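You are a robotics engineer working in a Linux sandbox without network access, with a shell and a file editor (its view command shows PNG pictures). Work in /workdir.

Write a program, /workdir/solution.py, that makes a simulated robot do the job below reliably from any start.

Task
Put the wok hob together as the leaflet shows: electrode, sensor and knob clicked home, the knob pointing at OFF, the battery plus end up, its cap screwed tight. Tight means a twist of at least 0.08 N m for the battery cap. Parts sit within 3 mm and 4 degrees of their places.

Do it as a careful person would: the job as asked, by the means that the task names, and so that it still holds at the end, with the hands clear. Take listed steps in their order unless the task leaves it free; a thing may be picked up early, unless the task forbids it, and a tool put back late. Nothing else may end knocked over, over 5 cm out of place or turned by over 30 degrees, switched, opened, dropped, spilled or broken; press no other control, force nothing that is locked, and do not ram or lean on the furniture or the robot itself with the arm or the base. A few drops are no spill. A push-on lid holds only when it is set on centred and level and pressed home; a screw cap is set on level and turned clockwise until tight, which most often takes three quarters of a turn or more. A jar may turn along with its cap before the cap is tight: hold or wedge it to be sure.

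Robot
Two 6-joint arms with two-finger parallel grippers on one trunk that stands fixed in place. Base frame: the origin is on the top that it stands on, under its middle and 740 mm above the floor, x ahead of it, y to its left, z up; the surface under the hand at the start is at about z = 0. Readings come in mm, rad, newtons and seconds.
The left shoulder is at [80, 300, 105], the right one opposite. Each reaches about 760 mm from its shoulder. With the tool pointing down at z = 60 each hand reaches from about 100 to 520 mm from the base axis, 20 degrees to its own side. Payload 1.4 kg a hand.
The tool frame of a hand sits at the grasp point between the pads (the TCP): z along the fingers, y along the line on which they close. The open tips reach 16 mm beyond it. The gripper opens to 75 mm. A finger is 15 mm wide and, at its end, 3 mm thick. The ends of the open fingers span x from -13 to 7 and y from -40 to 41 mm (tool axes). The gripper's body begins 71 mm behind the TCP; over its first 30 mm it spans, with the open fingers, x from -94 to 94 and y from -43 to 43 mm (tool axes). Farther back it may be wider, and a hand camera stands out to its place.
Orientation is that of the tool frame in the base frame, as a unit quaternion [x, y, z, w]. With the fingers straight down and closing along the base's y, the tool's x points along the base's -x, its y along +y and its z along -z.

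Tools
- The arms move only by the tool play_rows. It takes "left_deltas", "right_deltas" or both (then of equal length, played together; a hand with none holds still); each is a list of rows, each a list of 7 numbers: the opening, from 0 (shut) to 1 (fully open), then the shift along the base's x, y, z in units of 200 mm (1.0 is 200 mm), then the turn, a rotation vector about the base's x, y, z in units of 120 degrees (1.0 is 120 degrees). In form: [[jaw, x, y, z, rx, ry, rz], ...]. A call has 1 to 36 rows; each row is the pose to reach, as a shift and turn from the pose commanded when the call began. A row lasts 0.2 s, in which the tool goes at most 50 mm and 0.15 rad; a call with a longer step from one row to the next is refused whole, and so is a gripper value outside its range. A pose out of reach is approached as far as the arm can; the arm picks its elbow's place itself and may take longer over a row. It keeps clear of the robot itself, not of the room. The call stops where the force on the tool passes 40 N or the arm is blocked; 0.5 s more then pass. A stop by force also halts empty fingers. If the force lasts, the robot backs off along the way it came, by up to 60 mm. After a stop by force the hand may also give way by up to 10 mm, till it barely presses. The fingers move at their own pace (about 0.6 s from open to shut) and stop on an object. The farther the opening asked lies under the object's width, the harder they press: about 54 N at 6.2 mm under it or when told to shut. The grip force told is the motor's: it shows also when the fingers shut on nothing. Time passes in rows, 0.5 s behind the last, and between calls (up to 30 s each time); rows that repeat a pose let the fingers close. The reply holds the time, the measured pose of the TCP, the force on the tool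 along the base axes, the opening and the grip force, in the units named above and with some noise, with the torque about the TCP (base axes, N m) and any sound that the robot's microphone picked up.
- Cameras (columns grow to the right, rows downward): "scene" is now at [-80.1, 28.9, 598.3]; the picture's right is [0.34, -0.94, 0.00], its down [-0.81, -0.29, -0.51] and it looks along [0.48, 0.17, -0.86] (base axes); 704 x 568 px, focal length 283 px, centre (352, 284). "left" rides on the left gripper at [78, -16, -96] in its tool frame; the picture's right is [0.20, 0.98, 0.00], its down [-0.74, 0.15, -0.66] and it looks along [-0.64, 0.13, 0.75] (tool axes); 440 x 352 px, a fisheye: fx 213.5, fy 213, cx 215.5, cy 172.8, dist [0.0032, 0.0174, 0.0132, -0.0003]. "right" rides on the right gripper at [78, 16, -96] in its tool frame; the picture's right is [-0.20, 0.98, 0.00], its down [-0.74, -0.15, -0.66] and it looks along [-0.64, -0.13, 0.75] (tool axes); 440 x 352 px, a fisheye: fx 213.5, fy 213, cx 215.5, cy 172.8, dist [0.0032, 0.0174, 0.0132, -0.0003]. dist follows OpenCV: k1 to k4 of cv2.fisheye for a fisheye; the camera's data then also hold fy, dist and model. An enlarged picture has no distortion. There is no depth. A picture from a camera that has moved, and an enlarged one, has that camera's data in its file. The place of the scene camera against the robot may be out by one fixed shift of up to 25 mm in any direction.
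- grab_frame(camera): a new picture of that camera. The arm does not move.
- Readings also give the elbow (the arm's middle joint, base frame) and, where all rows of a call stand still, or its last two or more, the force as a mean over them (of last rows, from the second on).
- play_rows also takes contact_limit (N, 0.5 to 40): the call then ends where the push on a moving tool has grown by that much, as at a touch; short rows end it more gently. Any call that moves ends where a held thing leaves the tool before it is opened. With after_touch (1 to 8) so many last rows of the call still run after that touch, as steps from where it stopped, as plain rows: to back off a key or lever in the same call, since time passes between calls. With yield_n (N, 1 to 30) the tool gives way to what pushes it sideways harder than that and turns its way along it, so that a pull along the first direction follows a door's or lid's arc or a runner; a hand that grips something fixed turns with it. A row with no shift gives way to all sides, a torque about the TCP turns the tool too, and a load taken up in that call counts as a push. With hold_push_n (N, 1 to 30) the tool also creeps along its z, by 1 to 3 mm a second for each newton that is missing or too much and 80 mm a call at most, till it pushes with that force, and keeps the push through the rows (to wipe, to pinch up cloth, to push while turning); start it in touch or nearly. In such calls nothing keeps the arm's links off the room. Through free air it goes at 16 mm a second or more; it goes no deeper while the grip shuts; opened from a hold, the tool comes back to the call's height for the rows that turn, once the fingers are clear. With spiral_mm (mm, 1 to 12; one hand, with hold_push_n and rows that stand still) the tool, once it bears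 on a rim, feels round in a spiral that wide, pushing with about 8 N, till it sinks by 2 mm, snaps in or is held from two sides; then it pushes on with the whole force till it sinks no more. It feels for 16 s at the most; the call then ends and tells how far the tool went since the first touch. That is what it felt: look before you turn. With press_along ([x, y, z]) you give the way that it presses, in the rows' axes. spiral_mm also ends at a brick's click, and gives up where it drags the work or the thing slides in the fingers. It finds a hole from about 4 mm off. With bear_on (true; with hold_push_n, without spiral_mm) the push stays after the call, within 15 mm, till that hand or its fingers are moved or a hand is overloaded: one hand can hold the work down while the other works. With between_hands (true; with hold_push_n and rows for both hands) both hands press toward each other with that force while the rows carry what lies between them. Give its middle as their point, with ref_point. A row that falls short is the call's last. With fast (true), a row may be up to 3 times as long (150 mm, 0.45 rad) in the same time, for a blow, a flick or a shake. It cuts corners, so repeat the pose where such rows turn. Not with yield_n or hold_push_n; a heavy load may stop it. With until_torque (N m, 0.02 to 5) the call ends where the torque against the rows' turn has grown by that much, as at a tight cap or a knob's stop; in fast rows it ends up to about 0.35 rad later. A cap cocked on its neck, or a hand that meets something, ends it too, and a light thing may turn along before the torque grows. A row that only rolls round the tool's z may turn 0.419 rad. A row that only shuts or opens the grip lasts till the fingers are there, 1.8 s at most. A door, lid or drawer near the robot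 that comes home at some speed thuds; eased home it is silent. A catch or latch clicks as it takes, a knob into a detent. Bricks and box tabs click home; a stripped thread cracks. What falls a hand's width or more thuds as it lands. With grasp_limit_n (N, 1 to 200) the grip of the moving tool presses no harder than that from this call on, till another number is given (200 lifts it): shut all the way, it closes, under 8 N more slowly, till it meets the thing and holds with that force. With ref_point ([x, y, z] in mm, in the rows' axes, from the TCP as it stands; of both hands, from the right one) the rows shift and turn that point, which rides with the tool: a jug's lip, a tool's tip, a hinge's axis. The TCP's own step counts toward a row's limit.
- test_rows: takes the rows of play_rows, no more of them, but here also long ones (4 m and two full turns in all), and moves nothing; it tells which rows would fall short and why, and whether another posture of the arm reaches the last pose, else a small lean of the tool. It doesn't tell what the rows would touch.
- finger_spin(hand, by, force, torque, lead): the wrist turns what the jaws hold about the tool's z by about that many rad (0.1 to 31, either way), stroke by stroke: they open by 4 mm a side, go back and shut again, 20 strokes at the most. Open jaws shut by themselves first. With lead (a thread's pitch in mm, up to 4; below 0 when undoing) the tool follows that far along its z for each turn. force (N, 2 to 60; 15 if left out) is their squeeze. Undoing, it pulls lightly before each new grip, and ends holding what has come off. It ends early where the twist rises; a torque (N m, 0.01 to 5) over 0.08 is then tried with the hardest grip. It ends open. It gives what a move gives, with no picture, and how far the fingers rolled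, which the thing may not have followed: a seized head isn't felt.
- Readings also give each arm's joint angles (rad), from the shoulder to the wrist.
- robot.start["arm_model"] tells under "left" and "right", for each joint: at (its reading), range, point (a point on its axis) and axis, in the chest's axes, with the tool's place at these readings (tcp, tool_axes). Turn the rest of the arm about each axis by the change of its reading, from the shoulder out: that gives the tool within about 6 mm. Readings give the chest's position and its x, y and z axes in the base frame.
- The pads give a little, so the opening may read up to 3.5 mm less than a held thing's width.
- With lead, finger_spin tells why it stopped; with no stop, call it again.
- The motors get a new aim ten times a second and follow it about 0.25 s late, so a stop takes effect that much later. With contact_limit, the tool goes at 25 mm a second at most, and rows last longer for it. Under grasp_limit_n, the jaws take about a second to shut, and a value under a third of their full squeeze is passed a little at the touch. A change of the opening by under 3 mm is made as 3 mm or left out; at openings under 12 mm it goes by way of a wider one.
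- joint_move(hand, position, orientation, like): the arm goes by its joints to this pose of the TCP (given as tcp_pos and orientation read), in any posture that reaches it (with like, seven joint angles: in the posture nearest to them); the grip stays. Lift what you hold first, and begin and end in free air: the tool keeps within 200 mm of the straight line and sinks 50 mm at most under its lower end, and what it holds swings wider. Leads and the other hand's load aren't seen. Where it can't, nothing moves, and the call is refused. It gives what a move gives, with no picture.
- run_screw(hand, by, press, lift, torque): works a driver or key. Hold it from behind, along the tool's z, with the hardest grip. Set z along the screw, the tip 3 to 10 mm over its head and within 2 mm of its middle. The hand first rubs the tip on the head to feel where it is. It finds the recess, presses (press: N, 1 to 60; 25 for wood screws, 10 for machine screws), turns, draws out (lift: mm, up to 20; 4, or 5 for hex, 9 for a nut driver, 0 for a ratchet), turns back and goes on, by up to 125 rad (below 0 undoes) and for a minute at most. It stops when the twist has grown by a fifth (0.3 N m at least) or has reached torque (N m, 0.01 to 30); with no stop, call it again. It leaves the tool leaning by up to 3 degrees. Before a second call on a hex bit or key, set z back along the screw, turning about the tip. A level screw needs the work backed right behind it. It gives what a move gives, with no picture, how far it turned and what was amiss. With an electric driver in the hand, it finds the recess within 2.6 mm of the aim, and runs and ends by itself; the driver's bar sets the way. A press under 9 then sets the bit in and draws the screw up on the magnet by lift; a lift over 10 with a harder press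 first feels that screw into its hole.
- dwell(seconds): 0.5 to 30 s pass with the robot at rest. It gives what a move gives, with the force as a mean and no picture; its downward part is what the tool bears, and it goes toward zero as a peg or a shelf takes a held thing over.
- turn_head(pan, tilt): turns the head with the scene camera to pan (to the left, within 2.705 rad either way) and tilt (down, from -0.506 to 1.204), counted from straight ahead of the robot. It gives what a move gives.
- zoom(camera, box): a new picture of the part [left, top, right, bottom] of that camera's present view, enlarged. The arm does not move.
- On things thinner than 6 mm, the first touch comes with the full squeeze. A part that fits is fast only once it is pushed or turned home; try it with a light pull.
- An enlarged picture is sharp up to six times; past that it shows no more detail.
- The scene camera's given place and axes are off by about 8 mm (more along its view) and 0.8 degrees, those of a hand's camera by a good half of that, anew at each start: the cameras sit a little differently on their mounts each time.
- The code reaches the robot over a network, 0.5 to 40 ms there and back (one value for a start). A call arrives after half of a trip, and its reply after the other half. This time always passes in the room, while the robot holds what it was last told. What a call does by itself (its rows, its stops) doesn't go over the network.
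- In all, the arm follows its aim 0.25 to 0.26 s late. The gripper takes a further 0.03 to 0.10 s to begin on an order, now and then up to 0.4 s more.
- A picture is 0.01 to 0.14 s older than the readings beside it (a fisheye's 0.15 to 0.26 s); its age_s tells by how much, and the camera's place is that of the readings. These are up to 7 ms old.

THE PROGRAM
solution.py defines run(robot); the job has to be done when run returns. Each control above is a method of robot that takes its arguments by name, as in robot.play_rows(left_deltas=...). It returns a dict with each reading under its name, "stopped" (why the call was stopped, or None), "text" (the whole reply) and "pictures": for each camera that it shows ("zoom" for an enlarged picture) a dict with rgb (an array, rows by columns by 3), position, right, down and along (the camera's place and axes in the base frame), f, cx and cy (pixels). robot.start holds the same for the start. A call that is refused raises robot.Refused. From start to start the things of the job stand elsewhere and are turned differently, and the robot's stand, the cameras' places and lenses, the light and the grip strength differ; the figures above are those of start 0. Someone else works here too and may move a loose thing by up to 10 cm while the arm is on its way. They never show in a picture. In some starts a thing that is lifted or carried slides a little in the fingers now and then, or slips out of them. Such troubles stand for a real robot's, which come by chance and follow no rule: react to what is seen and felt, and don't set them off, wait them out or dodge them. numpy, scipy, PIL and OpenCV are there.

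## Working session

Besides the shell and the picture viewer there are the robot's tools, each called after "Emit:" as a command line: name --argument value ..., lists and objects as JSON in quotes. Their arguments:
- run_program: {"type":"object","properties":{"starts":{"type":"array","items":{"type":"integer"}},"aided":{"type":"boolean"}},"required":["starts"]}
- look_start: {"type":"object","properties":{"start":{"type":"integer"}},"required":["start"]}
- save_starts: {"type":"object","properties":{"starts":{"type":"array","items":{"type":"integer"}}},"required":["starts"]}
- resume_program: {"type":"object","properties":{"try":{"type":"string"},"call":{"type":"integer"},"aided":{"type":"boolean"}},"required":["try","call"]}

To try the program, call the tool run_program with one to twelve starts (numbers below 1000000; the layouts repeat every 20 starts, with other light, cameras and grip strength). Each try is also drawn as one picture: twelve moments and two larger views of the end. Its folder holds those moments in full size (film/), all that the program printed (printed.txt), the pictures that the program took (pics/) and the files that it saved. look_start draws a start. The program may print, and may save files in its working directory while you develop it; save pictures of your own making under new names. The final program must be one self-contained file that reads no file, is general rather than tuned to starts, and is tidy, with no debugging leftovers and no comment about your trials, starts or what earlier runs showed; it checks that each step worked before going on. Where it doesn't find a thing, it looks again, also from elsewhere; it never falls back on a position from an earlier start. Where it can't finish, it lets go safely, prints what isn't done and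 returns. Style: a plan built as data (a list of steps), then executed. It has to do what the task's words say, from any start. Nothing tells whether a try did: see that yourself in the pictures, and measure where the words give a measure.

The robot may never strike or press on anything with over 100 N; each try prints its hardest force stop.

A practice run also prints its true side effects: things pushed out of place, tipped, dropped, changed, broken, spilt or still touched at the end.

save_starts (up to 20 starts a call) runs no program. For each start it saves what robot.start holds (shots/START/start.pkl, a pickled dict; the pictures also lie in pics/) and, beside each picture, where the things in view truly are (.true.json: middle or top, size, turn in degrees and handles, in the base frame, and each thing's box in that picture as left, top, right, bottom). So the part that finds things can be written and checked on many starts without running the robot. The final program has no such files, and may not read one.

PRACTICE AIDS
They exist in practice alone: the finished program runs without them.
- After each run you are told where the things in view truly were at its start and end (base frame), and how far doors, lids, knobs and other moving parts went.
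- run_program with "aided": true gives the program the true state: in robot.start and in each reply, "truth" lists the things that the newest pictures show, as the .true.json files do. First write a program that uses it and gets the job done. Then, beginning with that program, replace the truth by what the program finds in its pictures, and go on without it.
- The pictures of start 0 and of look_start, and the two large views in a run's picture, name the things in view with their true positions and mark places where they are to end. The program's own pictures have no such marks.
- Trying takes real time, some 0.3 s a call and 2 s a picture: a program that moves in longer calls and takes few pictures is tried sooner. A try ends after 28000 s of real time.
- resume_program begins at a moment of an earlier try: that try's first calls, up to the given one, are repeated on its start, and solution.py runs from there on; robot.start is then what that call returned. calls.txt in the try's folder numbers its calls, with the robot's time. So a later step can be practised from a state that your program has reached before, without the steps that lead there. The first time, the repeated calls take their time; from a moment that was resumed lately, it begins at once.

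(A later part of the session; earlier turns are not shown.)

Emit:
run_program --starts '[0,2,4,7,10,11,12,13,15]' --aided true

```text
start 0: the program ran to its end; ended at 2332 s after 2317 calls; force stops 0; side effects: none; picture: runs/017_start0/film.png
truly, at the start (base frame, mm): burner head middle [464.0, -75.0, 32.0], turned -90.0 degrees; flame ring middle [464.0, -208.0, 19.0], turned -90.0 degrees; ring cover middle [336.0, -208.0, 19.0], turned -90.0 degrees; inner flame crown middle [351.0, -120.0, 23.0], turned -73.0 degrees; inner flame cover middle [260.0, -74.0, 20.0], turned 169.0 degrees; wok stand middle [423.0, 445.0, 49.0], turned 96.0 degrees; knob collar middle [280.0, 437.0, 17.0], turned -179.0 degrees; hob battery middle [159.0, -229.0, 25.0], turned -93.0 degrees; spark electrode middle [153.0, -153.0, 6.0], turned 134.0 degrees; flame sensor middle [219.0, -179.0, 19.0], turned -96.0 degrees; hob knob middle [179.0, 308.0, 13.0], turned 77.0 degrees; battery cap middle [200.0, 431.0, 13.0], turned 116.0 degrees; orange t-shirt middle [368.0, -378.0, 36.0], its own corners (two of the hem, then the upper outer ends) [[372.0, -457.0, 5.0], [364.0, -385.0, 5.0], [466.0, -329.0, 5.0], [291.0, -433.0, 5.0]], the middle of its top edge [391.0, -294.0, 9.0], 21% lying open; washing basket middle [377.0, -381.0, 40.0], turned 0.0 degrees; wok hob case middle [372.0, 130.0, 53.0], turned -90.0 degrees; wok hob work board middle [372.0, 130.0, 13.0], turned -90.0 degrees
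truly, at the end (base frame, mm): burner head middle [407.0, 130.0, 100.0], turned -71.0 degrees; flame ring middle [407.0, 131.0, 105.0], turned -15.0 degrees; ring cover middle [408.0, 131.0, 113.0], turned -30.0 degrees; inner flame crown middle [408.0, 131.0, 121.0], turned -54.0 degrees; inner flame cover middle [408.0, 131.0, 133.0], turned 165.0 degrees; wok stand middle [423.0, 445.0, 49.0], turned 96.0 degrees; knob collar middle [280.0, 437.0, 17.0], turned -179.0 degrees; hob battery middle [159.0, -229.0, 25.0], turned -93.0 degrees; spark electrode middle [361.0, 174.0, 97.0], turned 114.0 degrees; flame sensor middle [361.0, 86.0, 98.0], turned -14.0 degrees; hob knob middle [179.0, 308.0, 13.0], turned 77.0 degrees; battery cap middle [200.0, 431.0, 13.0], turned 116.0 degrees; orange t-shirt middle [368.0, -378.0, 36.0], its own corners (two of the hem, then the upper outer ends) [[372.0, -457.0, 5.0], [364.0, -385.0, 5.0], [466.0, -329.0, 5.0], [291.0, -433.0, 5.0]], the middle of its top edge [391.0, -294.0, 9.0], 21% lying open; washing basket middle [377.0, -381.0, 40.0], turned 0.0 degrees; wok hob case middle [372.0, 130.0, 53.0], turned -90.0 degrees; light switch rocker middle [735.0, -400.0, 583.0], turned to 7.0 degrees (shut -7.0, open 7.0)
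truly, parts that move: light switch rocker turns from -7 (shut) to 7 (open) degrees: 7 at the start, 7 to 7 on the way, 7 at the end
sensor: the fingers do not get down around the sensor
crown cover: the left arm was stopped: stopped in row 10 (left hand): the held thing left the tool; the commanded pose is now the measured one
crown: the crown is not to be found
crown: the crown is not to be found
crown: the crown is not to be found
crown: the crown is not to be found
crown: the crown is not to be found
crown: the crown is not to be found
crown: the crown is not to be found
crown: the crown is not to be found
crown: the crown is not to be found
crown: the crown is not to be found
crown: the crown is not to be found
Not done: crown, crown cover, collar, battery, knob, battery cap, wok stand

start 2: the program ran to its end; ended at 1084 s after 1143 calls; force stops 0; side effects: none; picture: runs/017_start2/film.png
truly, at the start (base frame, mm): burner head middle [464.0, -125.0, 32.0], turned -90.0 degrees; flame ring middle [464.0, -258.0, 19.0], turned -90.0 degrees; ring cover middle [336.0, -258.0, 19.0], turned -90.0 degrees; inner flame crown middle [363.0, -160.0, 23.0], turned 21.0 degrees; inner flame cover middle [151.0, -257.0, 8.0], turned 7.0 degrees; wok stand middle [418.0, 444.0, 49.0], turned -180.0 degrees; knob collar middle [262.0, 340.0, 17.0], turned -90.0 degrees; hob battery middle [247.0, -285.0, 37.0], turned -90.0 degrees; spark electrode middle [279.0, -178.0, 18.0], turned -180.0 degrees; flame sensor middle [220.0, -196.0, 18.0], turned -175.0 degrees; hob knob middle [220.0, 270.0, 25.0], turned 2.0 degrees; battery cap middle [199.0, 384.0, 13.0], turned 165.0 degrees; orange t-shirt middle [368.0, -428.0, 36.0], its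 own corners (two of the hem, then the upper outer ends) [[372.0, -507.0, 5.0], [364.0, -435.0, 5.0], [466.0, -379.0, 5.0], [291.0, -483.0, 5.0]], the middle of its top edge [391.0, -344.0, 9.0], 21% lying open; washing basket middle [377.0, -431.0, 40.0], turned 0.0 degrees; wok hob case middle [372.0, 80.0, 53.0], turned -90.0 degrees; gas rail leaflet middle [641.0, 315.0, 133.0], turned -90.0 degrees
truly, at the end (base frame, mm): burner head middle [407.0, 80.0, 100.0], turned -61.0 degrees; flame ring middle [406.0, 81.0, 105.0], turned -10.0 degrees; ring cover middle [407.0, 80.0, 113.0], turned -21.0 degrees; inner flame crown middle [407.0, 80.0, 121.0], turned 43.0 degrees; inner flame cover middle [408.0, 80.0, 133.0], turned 133.0 degrees; wok stand middle [408.0, 80.0, 109.0], turned 90.0 degrees; knob collar middle [273.0, 5.0, 77.0], turned 171.0 degrees; spark electrode middle [361.0, 124.0, 97.0], turned 63.0 degrees; flame sensor middle [361.0, 36.0, 98.0], turned -156.0 degrees; hob knob middle [272.0, 5.0, 95.0], turned -90.0 degrees; battery cap middle [272.0, 155.0, 85.0], turned 54.0 degrees; orange t-shirt middle [368.0, -428.0, 36.0], its own corners (two of the hem, then the upper outer ends) [[372.0, -507.0, 5.0], [364.0, -435.0, 5.0], [466.0, -379.0, 5.0], [291.0, -483.0, 5.0]], the middle of its top edge [391.0, -344.0, 9.0], 21% lying open; washing basket middle [377.0, -431.0, 40.0], turned 0.0 degrees; gas rail leaflet middle [641.0, 315.0, 133.0], turned -90.0 degrees; light switch rocker middle [735.0, -450.0, 583.0], turned to 7.0 degrees (shut -7.0, open 7.0); wok hob leaflet middle [645.0, -196.0, 133.0], turned -90.0 degrees
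truly, parts that move: light switch rocker turns from -7 (shut) to 7 (open) degrees: 7 at the start, 7 to 7 on the way, 7 at the end
battery cap: the battery cap does not go into its seat
The hob is assembled.

start 4: the program ran to its end; ended at 930 s after 1003 calls; force stops 0; side effects: none; picture: runs/017_start4/film.png
truly, at the start (base frame, mm): burner head middle [464.0, -75.0, 32.0], turned -90.0 degrees; flame ring middle [464.0, -208.0, 19.0], turned -90.0 degrees; ring cover middle [336.0, -208.0, 19.0], turned -90.0 degrees; inner flame crown middle [361.0, -67.0, 23.0], turned -78.0 degrees; inner flame cover middle [277.0, -86.0, 20.0], turned -111.0 degrees; wok stand middle [420.0, 385.0, 49.0], turned -90.0 degrees; knob collar middle [342.0, 539.0, 13.0], turned -131.0 degrees; hob battery middle [176.0, -262.0, 25.0], turned 139.0 degrees; spark electrode middle [184.0, -114.0, 6.0], turned -117.0 degrees; flame sensor middle [222.0, -150.0, 18.0], turned 5.0 degrees; hob knob middle [162.0, 293.0, 13.0], turned 20.0 degrees; battery cap middle [177.0, 433.0, 13.0], turned -96.0 degrees; orange t-shirt middle [368.0, -378.0, 36.0], its own corners (two of the hem, then the upper outer ends) [[372.0, -457.0, 5.0], [364.0, -385.0, 5.0], [466.0, -329.0, 5.0], [291.0, -433.0, 5.0]], the middle of its top edge [391.0, -294.0, 9.0], 21% lying open; washing basket middle [377.0, -381.0, 40.0], turned 0.0 degrees; wok hob case middle [372.0, 130.0, 53.0], turned -90.0 degrees; wok hob work board middle [372.0, 130.0, 13.0], turned -90.0 degrees
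truly, at the end (base frame, mm): burner head middle [407.0, 130.0, 100.0], turned -73.0 degrees; flame ring middle [408.0, 131.0, 105.0], turned -10.0 degrees; ring cover middle [408.0, 131.0, 113.0], turned -64.0 degrees; inner flame crown middle [407.0, 131.0, 121.0], turned -40.0 degrees; inner flame cover middle [407.0, 131.0, 133.0], turned -57.0 degrees; wok stand middle [408.0, 131.0, 109.0], turned -179.0 degrees; knob collar middle [272.0, 56.0, 77.0], turned 99.0 degrees; hob battery middle [272.0, 204.0, 67.0], turned -129.0 degrees; spark electrode middle [361.0, 174.0, 97.0], turned 113.0 degrees; flame sensor middle [361.0, 86.0, 98.0], turned -120.0 degrees; hob knob middle [272.0, 55.0, 95.0], turned -90.0 degrees; battery cap middle [272.0, 205.0, 85.0], turned 149.0 degrees; orange t-shirt middle [368.0, -378.0, 36.0], its own corners (two of the hem, then the upper outer ends) [[372.0, -457.0, 5.0], [364.0, -385.0, 5.0], [466.0, -329.0, 5.0], [291.0, -433.0, 5.0]], the middle of its top edge [391.0, -294.0, 9.0], 21% lying open; washing basket middle [377.0, -381.0, 40.0], turned 0.0 degrees; gas rail leaflet middle [641.0, 365.0, 133.0], turned -90.0 degrees; wok hob case middle [372.0, 130.0, 53.0], turned -90.0 degrees
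The hob is assembled.

start 7: the program ran to its end; ended at 1054 s after 1163 calls; force stops 0; side effects: none; picture: runs/017_start7/film.png
truly, at the start (base frame, mm): burner head middle [464.0, -175.0, 32.0], turned -90.0 degrees; flame ring middle [464.0, -308.0, 19.0], turned -90.0 degrees; ring cover middle [336.0, -308.0, 19.0], turned -90.0 degrees; inner flame crown middle [374.0, -181.0, 23.0], turned -157.0 degrees; inner flame cover middle [184.0, -324.0, 8.0], turned -162.0 degrees; wok stand middle [420.0, 285.0, 49.0], turned -90.0 degrees; knob collar middle [275.0, 296.0, 17.0], turned 156.0 degrees; hob battery middle [247.0, -335.0, 37.0], turned -90.0 degrees; spark electrode middle [192.0, -204.0, 6.0], turned -171.0 degrees; flame sensor middle [247.0, -280.0, 36.0], turned -90.0 degrees; hob knob middle [156.0, 208.0, 13.0], turned -19.0 degrees; battery cap middle [232.0, 372.0, 25.0], turned -169.0 degrees; orange t-shirt middle [368.0, -478.0, 36.0], its own corners (two of the hem, then the upper outer ends) [[372.0, -557.0, 5.0], [364.0, -485.0, 5.0], [466.0, -429.0, 5.0], [291.0, -533.0, 5.0]], the middle of its top edge [391.0, -394.0, 9.0], 21% lying open; washing basket middle [377.0, -481.0, 40.0], turned 0.0 degrees; gas rail leaflet middle [641.0, 265.0, 133.0], turned -90.0 degrees; wok hob leaflet middle [646.0, -214.0, 133.0], turned -89.0 degrees
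truly, at the end (base frame, mm): burner head middle [407.0, 30.0, 100.0], turned -66.0 degrees; flame ring middle [406.0, 30.0, 105.0], turned -34.0 degrees; ring cover middle [406.0, 30.0, 113.0], turned -23.0 degrees; inner flame crown middle [406.0, 29.0, 121.0], turned -139.0 degrees; inner flame cover middle [406.0, 29.0, 133.0], turned 103.0 degrees; wok stand middle [408.0, 30.0, 109.0], turned -90.0 degrees; knob collar middle [272.0, -45.0, 77.0], turned 65.0 degrees; spark electrode middle [361.0, 74.0, 97.0], turned 65.0 degrees; flame sensor middle [361.0, -14.0, 98.0], turned -23.0 degrees; hob knob middle [272.0, -45.0, 95.0], turned -90.0 degrees; battery cap middle [272.0, 105.0, 85.0], turned -160.0 degrees; orange t-shirt middle [368.0, -478.0, 36.0], its own corners (two of the hem, then the upper outer ends) [[372.0, -557.0, 5.0], [364.0, -485.0, 5.0], [466.0, -429.0, 5.0], [291.0, -533.0, 5.0]], the middle of its top edge [391.0, -394.0, 9.0], 21% lying open; washing basket middle [377.0, -481.0, 40.0], turned 0.0 degrees; checked tea towel middle [405.0, 570.0, 21.0], its own corners [[261.0, 570.0, 1.0], [417.0, 506.0, 1.0], [503.0, 634.0, 1.0], [368.0, 613.0, 4.0]], 22% lying open; gas rail leaflet middle [641.0, 265.0, 133.0], turned -90.0 degrees; wok hob leaflet middle [646.0, -214.0, 133.0], turned -89.0 degrees
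crown cover: the left arm has no clear way
crown cover: the fingers do not get down around the crown cover
electrode: no hold brings the electrode to its seat
crown cover: the crown cover is not where it was
crown cover: the crown cover has slid too far in the fingers
battery cap: the battery cap is not where it was
battery cap: the battery cap does not go into its seat
The hob is assembled.

start 10: the program ran to its end; ended at 730 s after 749 calls; force stops 0; side effects: none; picture: runs/017_start10/film.png
truly, at the start (base frame, mm): burner head middle [464.0, -175.0, 32.0], turned -90.0 degrees; flame ring middle [464.0, -308.0, 19.0], turned -90.0 degrees; ring cover middle [321.0, -286.0, 19.0], turned -6.0 degrees; inner flame crown middle [204.0, -127.0, 12.0], turned -180.0 degrees; inner flame cover middle [167.0, -335.0, 8.0], turned -3.0 degrees; wok stand middle [420.0, 285.0, 49.0], turned -90.0 degrees; knob collar middle [280.0, 316.0, 17.0], turned -17.0 degrees; hob battery middle [247.0, -335.0, 37.0], turned -90.0 degrees; spark electrode middle [278.0, -159.0, 18.0], turned -116.0 degrees; flame sensor middle [183.0, -234.0, 7.0], turned -166.0 degrees; hob knob middle [204.0, 187.0, 20.0], turned -88.0 degrees; battery cap middle [252.0, 458.0, 13.0], turned -50.0 degrees; orange t-shirt middle [368.0, -478.0, 36.0], its own corners (two of the hem, then the upper outer ends) [[372.0, -557.0, 5.0], [364.0, -485.0, 5.0], [466.0, -429.0, 5.0], [291.0, -533.0, 5.0]], the middle of its top edge [391.0, -394.0, 9.0], 21% lying open; washing basket middle [377.0, -481.0, 40.0], turned 0.0 degrees; gas rail leaflet middle [641.0, 265.0, 133.0], turned -90.0 degrees; wok hob case middle [372.0, 30.0, 53.0], turned -90.0 degrees
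truly, at the end (base frame, mm): burner head middle [408.0, 30.0, 100.0], turned -67.0 degrees; flame ring middle [408.0, 29.0, 105.0], turned -32.0 degrees; ring cover middle [410.0, 28.0, 113.0], turned 71.0 degrees; inner flame crown middle [408.0, 30.0, 121.0], turned 155.0 degrees; inner flame cover middle [167.0, -335.0, 8.0], turned -3.0 degrees; wok stand middle [420.0, 285.0, 49.0], turned -90.0 degrees; knob collar middle [280.0, 316.0, 17.0], turned -17.0 degrees; hob battery middle [247.0, -335.0, 37.0], turned -90.0 degrees; spark electrode middle [361.0, 74.0, 97.0], turned 81.0 degrees; flame sensor middle [361.0, -14.0, 98.0], turned -66.0 degrees; hob knob middle [204.0, 187.0, 20.0], turned -88.0 degrees; battery cap middle [252.0, 458.0, 13.0], turned -50.0 degrees; orange t-shirt middle [368.0, -478.0, 36.0], its own corners (two of the hem, then the upper outer ends) [[372.0, -557.0, 5.0], [364.0, -485.0, 5.0], [466.0, -429.0, 5.0], [291.0, -533.0, 5.0]], the middle of its top edge [391.0, -394.0, 9.0], 21% lying open; washing basket middle [377.0, -481.0, 40.0], turned 0.0 degrees; checked tea towel middle [405.0, 570.0, 21.0], its own corners [[261.0, 570.0, 1.0], [417.0, 506.0, 1.0], [503.0, 634.0, 1.0], [368.0, 613.0, 4.0]], 22% lying open; gas rail leaflet middle [641.0, 265.0, 133.0], turned -90.0 degrees
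crown cover: the crown cover is not where it was
electrode: no hold brings the electrode to its seat
electrode: the electrode is not where it was
electrode: the electrode is not where it was
electrode: no hold brings the electrode to its seat
electrode: the electrode is not where it was
electrode: no hold brings the electrode to its seat
electrode: no hold brings the electrode to its seat
electrode: no hold brings the electrode to its seat
electrode: the electrode is not where it was
electrode: the electrode is not where it was
electrode: no hold brings the electrode to its seat
Not done: electrode, crown cover, collar, battery, knob, battery cap, wok stand

start 11: the program ran to its end; ended at 2417 s after 2141 calls; force stops 0; side effects: none; picture: runs/017_start11/film.png
truly, at the start (base frame, mm): burner head middle [464.0, 25.0, 32.0], turned -90.0 degrees; flame ring middle [464.0, -108.0, 19.0], turned -90.0 degrees; ring cover middle [323.0, -92.0, 19.0], turned -18.0 degrees; inner flame crown middle [371.0, 21.0, 23.0], turned 141.0 degrees; inner flame cover middle [158.0, -62.0, 8.0], turned 108.0 degrees; wok stand middle [420.0, 485.0, 49.0], turned -90.0 degrees; knob collar middle [317.0, 635.0, 14.0], turned 33.0 degrees; hob battery middle [175.0, -148.0, 25.0], turned -69.0 degrees; spark electrode middle [206.0, 58.0, 6.0], turned 159.0 degrees; flame sensor middle [203.0, -115.0, 10.0], turned -164.0 degrees; battery cap middle [197.0, 529.0, 13.0], turned -67.0 degrees; orange t-shirt middle [368.0, -278.0, 36.0], its own corners (two of the hem, then the upper outer ends) [[372.0, -357.0, 5.0], [364.0, -285.0, 5.0], [466.0, -229.0, 5.0], [291.0, -333.0, 5.0]], the middle of its top edge [391.0, -194.0, 9.0], 21% lying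 open; wok hob case middle [372.0, 230.0, 53.0], turned -90.0 degrees; washing basket middle [377.0, -281.0, 40.0], turned 0.0 degrees; wok hob work board middle [372.0, 230.0, 13.0], turned -90.0 degrees; gas rail leaflet middle [641.0, 465.0, 133.0], turned -90.0 degrees
truly, at the end (base frame, mm): burner head middle [407.0, 229.0, 100.0], turned -62.0 degrees; flame ring middle [464.0, -108.0, 19.0], turned -90.0 degrees; ring cover middle [323.0, -92.0, 19.0], turned -18.0 degrees; inner flame crown middle [371.0, 21.0, 23.0], turned 141.0 degrees; inner flame cover middle [158.0, -62.0, 8.0], turned 108.0 degrees; wok stand middle [420.0, 485.0, 49.0], turned -90.0 degrees; knob collar middle [317.0, 636.0, 14.0], turned 33.0 degrees; hob battery middle [175.0, -148.0, 25.0], turned -69.0 degrees; spark electrode middle [361.0, 274.0, 97.0], turned 165.0 degrees; flame sensor middle [361.0, 186.0, 98.0], turned -77.0 degrees; hob knob middle [157.0, 392.0, 13.0], turned -73.0 degrees; battery cap middle [197.0, 529.0, 13.0], turned -67.0 degrees; wok hob case middle [372.0, 230.0, 53.0], turned -90.0 degrees; orange t-shirt middle [368.0, -278.0, 36.0], its own corners (two of the hem, then the upper outer ends) [[372.0, -357.0, 5.0], [364.0, -285.0, 5.0], [466.0, -229.0, 5.0], [291.0, -333.0, 5.0]], the middle of its top edge [391.0, -194.0, 9.0], 21% lying open; washing basket middle [377.0, -281.0, 40.0], turned 0.0 degrees; wok hob work board middle [372.0, 230.0, 13.0], turned -90.0 degrees
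truly, parts that move: light switch rocker turns from -7 (shut) to 7 (open) degrees: 7 at the start, 7 to 7 on the way, 7 at the end
sensor: the right arm was stopped: stopped in row 5 (right hand): the arm was blocked (hand on something outside); the commanded pose is now the measured one
burner head: the burner head is not to be found
burner head: the burner head is not to be found
burner head: the burner head is not to be found
burner head: the burner head is not to be found
burner head: the burner head is not to be found
burner head: the burner head is not to be found
burner head: the burner head is not to be found
burner head: the burner head is not to be found
burner head: the burner head is not to be found
burner head: the burner head is not to be found
burner head: the burner head is not to be found
Not done: burner head, flame ring, ring cover, crown, crown cover, collar, battery, knob, battery cap, wok stand

start 12: the program ran to its end; ended at 817 s after 906 calls; force stops 0; side effects: none; picture: runs/017_start12/film.png
truly, at the start (base frame, mm): burner head middle [464.0, 25.0, 32.0], turned -90.0 degrees; flame ring middle [464.0, -108.0, 19.0], turned -90.0 degrees; ring cover middle [336.0, -108.0, 19.0], turned -90.0 degrees; inner flame crown middle [348.0, 1.0, 23.0], turned -94.0 degrees; inner flame cover middle [227.0, 58.0, 20.0], turned 147.0 degrees; wok stand middle [420.0, 485.0, 49.0], turned -90.0 degrees; knob collar middle [382.0, 622.0, 17.0], turned -16.0 degrees; hob battery middle [176.0, -138.0, 25.0], turned -159.0 degrees; spark electrode middle [155.0, -41.0, 6.0], turned -159.0 degrees; flame sensor middle [158.0, -87.0, 7.0], turned 58.0 degrees; hob knob middle [206.0, 446.0, 21.0], turned -94.0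 degrees; battery cap middle [172.0, 597.0, 13.0], turned -35.0 degrees; orange t-shirt middle [368.0, -278.0, 36.0], its own corners (two of the hem, then the upper outer ends) [[372.0, -357.0, 5.0], [364.0, -285.0, 5.0], [466.0, -229.0, 5.0], [291.0, -333.0, 5.0]], the middle of its top edge [391.0, -194.0, 9.0], 21% lying open; wok hob case middle [372.0, 230.0, 53.0], turned -90.0 degrees; washing basket middle [377.0, -281.0, 40.0], turned 0.0 degrees; wok hob work board middle [372.0, 230.0, 13.0], turned -90.0 degrees
truly, at the end (base frame, mm): burner head middle [407.0, 230.0, 100.0], turned -76.0 degrees; flame ring middle [408.0, 230.0, 105.0], turned -61.0 degrees; ring cover middle [408.0, 230.0, 113.0], turned -47.0 degrees; inner flame crown middle [408.0, 229.0, 121.0], turned -56.0 degrees; inner flame cover middle [408.0, 230.0, 133.0], turned -146.0 degrees; wok stand middle [406.0, 231.0, 109.0], turned -180.0 degrees; knob collar middle [273.0, 155.0, 77.0], turned -105.0 degrees; spark electrode middle [361.0, 274.0, 97.0], turned 96.0 degrees; flame sensor middle [361.0, 186.0, 98.0], turned -95.0 degrees; hob knob middle [272.0, 155.0, 95.0], turned -90.0 degrees; battery cap middle [272.0, 305.0, 85.0], turned -105.0 degrees; orange t-shirt middle [368.0, -278.0, 36.0], its own corners (two of the hem, then the upper outer ends) [[372.0, -357.0, 5.0], [364.0, -285.0, 5.0], [466.0, -229.0, 5.0], [291.0, -333.0, 5.0]], the middle of its top edge [391.0, -194.0, 9.0], 21% lying open; washing basket middle [377.0, -281.0, 40.0], turned 0.0 degrees; wok hob case middle [372.0, 230.0, 53.0], turned -90.0 degrees; wok hob work board middle [372.0, 230.0, 13.0], turned -90.0 degrees; gas rail leaflet middle [641.0, 465.0, 133.0], turned -90.0 degrees
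knob: the fingers do not get down around the knob
The hob is assembled.

start 13: the program ran to its end; ended at 971 s after 1029 calls; force stops 0; side effects: none; picture: runs/017_start13/film.png
truly, at the start (base frame, mm): burner head middle [464.0, -75.0, 32.0], turned -90.0 degrees; flame ring middle [464.0, -208.0, 19.0], turned -90.0 degrees; ring cover middle [336.0, -208.0, 19.0], turned -90.0 degrees; inner flame crown middle [369.0, -40.0, 23.0], turned 75.0 degrees; inner flame cover middle [257.0, -67.0, 20.0], turned -162.0 degrees; wok stand middle [408.0, 401.0, 49.0], turned -179.0 degrees; knob collar middle [262.0, 390.0, 17.0], turned -90.0 degrees; hob battery middle [188.0, -274.0, 25.0], turned 158.0 degrees; spark electrode middle [206.0, -130.0, 6.0], turned -24.0 degrees; flame sensor middle [182.0, -191.0, 7.0], turned -61.0 degrees; hob knob middle [186.0, 274.0, 13.0], turned 53.0 degrees; battery cap middle [197.0, 440.0, 13.0], turned -167.0 degrees; orange t-shirt middle [368.0, -378.0, 36.0], its own corners (two of the hem, then the upper outer ends) [[372.0, -457.0, 5.0], [364.0, -385.0, 5.0], [466.0, -329.0, 5.0], [291.0, -433.0, 5.0]], the middle of its top edge [391.0, -294.0, 9.0], 21% lying open; washing basket middle [377.0, -381.0, 40.0], turned 0.0 degrees; wok hob case middle [372.0, 130.0, 53.0], turned -90.0 degrees; wok hob work board middle [372.0, 130.0, 13.0], turned -90.0 degrees
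truly, at the end (base frame, mm): burner head middle [407.0, 130.0, 100.0], turned -77.0 degrees; flame ring middle [407.0, 130.0, 105.0], turned -17.0 degrees; ring cover middle [408.0, 130.0, 113.0], turned -1.0 degrees; inner flame crown middle [407.0, 130.0, 121.0], turned 113.0 degrees; inner flame cover middle [407.0, 130.0, 133.0], turned -120.0 degrees; wok stand middle [406.0, 130.0, 109.0], turned 90.0 degrees; knob collar middle [272.0, 55.0, 77.0], turned -161.0 degrees; spark electrode middle [361.0, 174.0, 97.0], turned 132.0 degrees; flame sensor middle [361.0, 86.0, 98.0], turned -61.0 degrees; hob knob middle [272.0, 55.0, 95.0], turned -90.0 degrees; battery cap middle [272.0, 205.0, 85.0], turned 160.0 degrees; orange t-shirt middle [368.0, -378.0, 36.0], its own corners (two of the hem, then the upper outer ends) [[372.0, -457.0, 5.0], [364.0, -385.0, 5.0], [466.0, -329.0, 5.0], [291.0, -433.0, 5.0]], the middle of its top edge [391.0, -294.0, 9.0], 21% lying open; washing basket middle [377.0, -381.0, 40.0], turned 0.0 degrees; gas rail leaflet middle [641.0, 365.0, 133.0], turned -90.0 degrees; wok hob case middle [372.0, 130.0, 53.0], turned -90.0 degrees; wok hob work board middle [372.0, 130.0, 13.0], turned -90.0 degrees
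ring cover: the ring cover is not where it was
The hob is assembled.

start 15: the program ran to its end; ended at 1165 s after 1195 calls; force stops 0; side effects: none; picture: runs/017_start15/film.png
truly, at the start (base frame, mm): burner head middle [464.0, -225.0, 32.0], turned -90.0 degrees; flame ring middle [464.0, -358.0, 19.0], turned -90.0 degrees; ring cover middle [336.0, -358.0, 19.0], turned -90.0 degrees; inner flame crown middle [187.0, -177.0, 11.0], turned 70.0 degrees; inner flame cover middle [161.0, -264.0, 8.0], turned -31.0 degrees; wok stand middle [433.0, 282.0, 49.0], turned -94.0 degrees; knob collar middle [280.0, 255.0, 17.0], turned 120.0 degrees; spark electrode middle [278.0, -269.0, 18.0], turned -178.0 degrees; flame sensor middle [201.0, -331.0, 7.0], turned 62.0 degrees; hob knob middle [163.0, 184.0, 13.0], turned 14.0 degrees; battery cap middle [224.0, 340.0, 25.0], turned -103.0 degrees; wok hob leaflet middle [641.0, -255.0, 133.0], turned -90.0 degrees; checked tea towel middle [405.0, 520.0, 21.0], its own corners [[261.0, 520.0, 1.0], [417.0, 456.0, 1.0], [503.0, 584.0, 1.0], [368.0, 563.0, 4.0]], 22% lying open; orange t-shirt middle [368.0, -528.0, 36.0], its own corners (two of the hem, then the upper outer ends) [[372.0, -607.0, 5.0], [364.0, -535.0, 5.0], [466.0, -479.0, 5.0], [291.0, -583.0, 5.0]], the middle of its top edge [391.0, -444.0, 9.0], 21% lying open; gas rail leaflet middle [641.0, 215.0, 133.0], turned -90.0 degrees; washing basket middle [377.0, -531.0, 40.0], turned 0.0 degrees
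truly, at the end (base frame, mm): burner head middle [407.0, -20.0, 100.0], turned -80.0 degrees; flame ring middle [406.0, -20.0, 105.0], turned -40.0 degrees; ring cover middle [406.0, -19.0, 113.0], turned -16.0 degrees; inner flame crown middle [407.0, -20.0, 121.0], turned 72.0 degrees; inner flame cover middle [405.0, -20.0, 140.0], turned 73.0 degrees; wok stand middle [406.0, -18.0, 109.0], turned -180.0 degrees; knob collar middle [272.0, -94.0, 77.0], turned 49.0 degrees; hob battery middle [272.0, 56.0, 67.0], turned 103.0 degrees; spark electrode middle [361.0, 24.0, 97.0], turned -96.0 degrees; flame sensor middle [361.0, -64.0, 98.0], turned 4.0 degrees; hob knob middle [272.0, -95.0, 95.0], turned -90.0 degrees; battery cap middle [272.0, 55.0, 85.0], turned 170.0 degrees; orange t-shirt middle [368.0, -528.0, 36.0], its own corners (two of the hem, then the upper outer ends) [[372.0, -607.0, 5.0], [364.0, -535.0, 5.0], [466.0, -479.0, 5.0], [291.0, -583.0, 5.0]], the middle of its top edge [391.0, -444.0, 9.0], 21% lying open; washing basket middle [377.0, -531.0, 40.0], turned 0.0 degrees; checked tea towel middle [405.0, 520.0, 21.0], its own corners [[261.0, 520.0, 1.0], [417.0, 456.0, 1.0], [503.0, 584.0, 1.0], [368.0, 563.0, 4.0]], 22% lying open
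electrode: the electrode is not where it was
burner head: the burner head has slid too far in the fingers
crown cover: the fingers do not get down around the crown cover
crown cover: the crown cover is not seen in the hand
The hob is assembled.
```

```bash
cd /workdir/runs; cat > ../dev/n.sh <<'E'
#!/bin/bash
# n.sh run from to : notes between call numbers
awk -v a=$2 -v b=$3 '{c=substr($2,2)+0; if(c>=a&&c<=b)print}' /workdir/runs/$1/notes.txt | sed -E 's/^\[[0-9]+s /[/; s/array//g; s/  +/ /g; s/\[ /[/g' | cut -c1-${4:-170}
E
chmod +x ../dev/n.sh; ../dev/n.sh 017_start15 0 9999 | grep -E "crown cover|TROUBLE|SLID|STALL|GONE" | grep -v measure | cut -c1-150
```

```text
[c66 v46] found crown cover 0 1.01 [-211.03 -244.26 7.98] 0.20 true (([-211., -244., 8.]), -31.0, 0, [0.0, 16.0])
[c111 v64] TROUBLE the electrode is not where it was
[c336 v146] SLID [2.26 -1.32 -2.73] [-0.6 -0.25 0.11]
[c358 v148] TROUBLE the burner head has slid too far in the fingers
[c501 v191] SLID [2.37 -2.58 -1.18] [-0.15 -0.45 -0.08]
[c507 v193] SLID [-2.77 2.44 1.43] [0.24 0.41 0.14]
[c602 v219] crown cover cost 3.09 [('L', 38, 42, 1.1, '')]
[c618 v223] PUT crown cover [346.86 -125.81 0.48 0. ] (([-211., -244., 8.]), -31.0, 0, [0.0, 16.0])
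[c618 v223] TROUBLE the fingers do not get down around the crown cover
[c623 v227] crown cover cost 3.33 [('L', 45, 42, 1.2, '')]
[c645 v231] SLID [5.04 0.91 -2.42] [-0.35 2.11 -0.11]
[c645 v231] crown cover cost 0.46 [('L', 43, 42, 0.0, '')]
[c664 v235] PUT crown cover False (([-207., -154., 8.]), 49.0, 180, [0.0, 16.0])
[c664 v235] TROUBLE the crown cover is not seen in the hand
[c671 v242] found crown cover 0 1.10 [-209.54 -151.95 8.32] 1.27 true (([-207., -154., 8.]), 49.0, 180, [0.0, 16.0])
[c671 v242] crown cover cost 1.74 [('L', 30, 42, 1.1, '')]
[c702 v248] SLID [0.86 0.3 5.1 ] [0.11 -1.48 -0.05]
[c702 v248] crown cover cost 0.37 [('L', 31, 42, 0.0, '')]
[c734 v254] PUT crown cover [1.61 1.94 0.1 0. ] (([33., 0., 140.]), 73.0, 180, [132.0, 148.0])
[c912 v299] STALL [-1.12 0.17 12.71]
[c998 v316] STALL [-0.06 -0.49 11.42]
```

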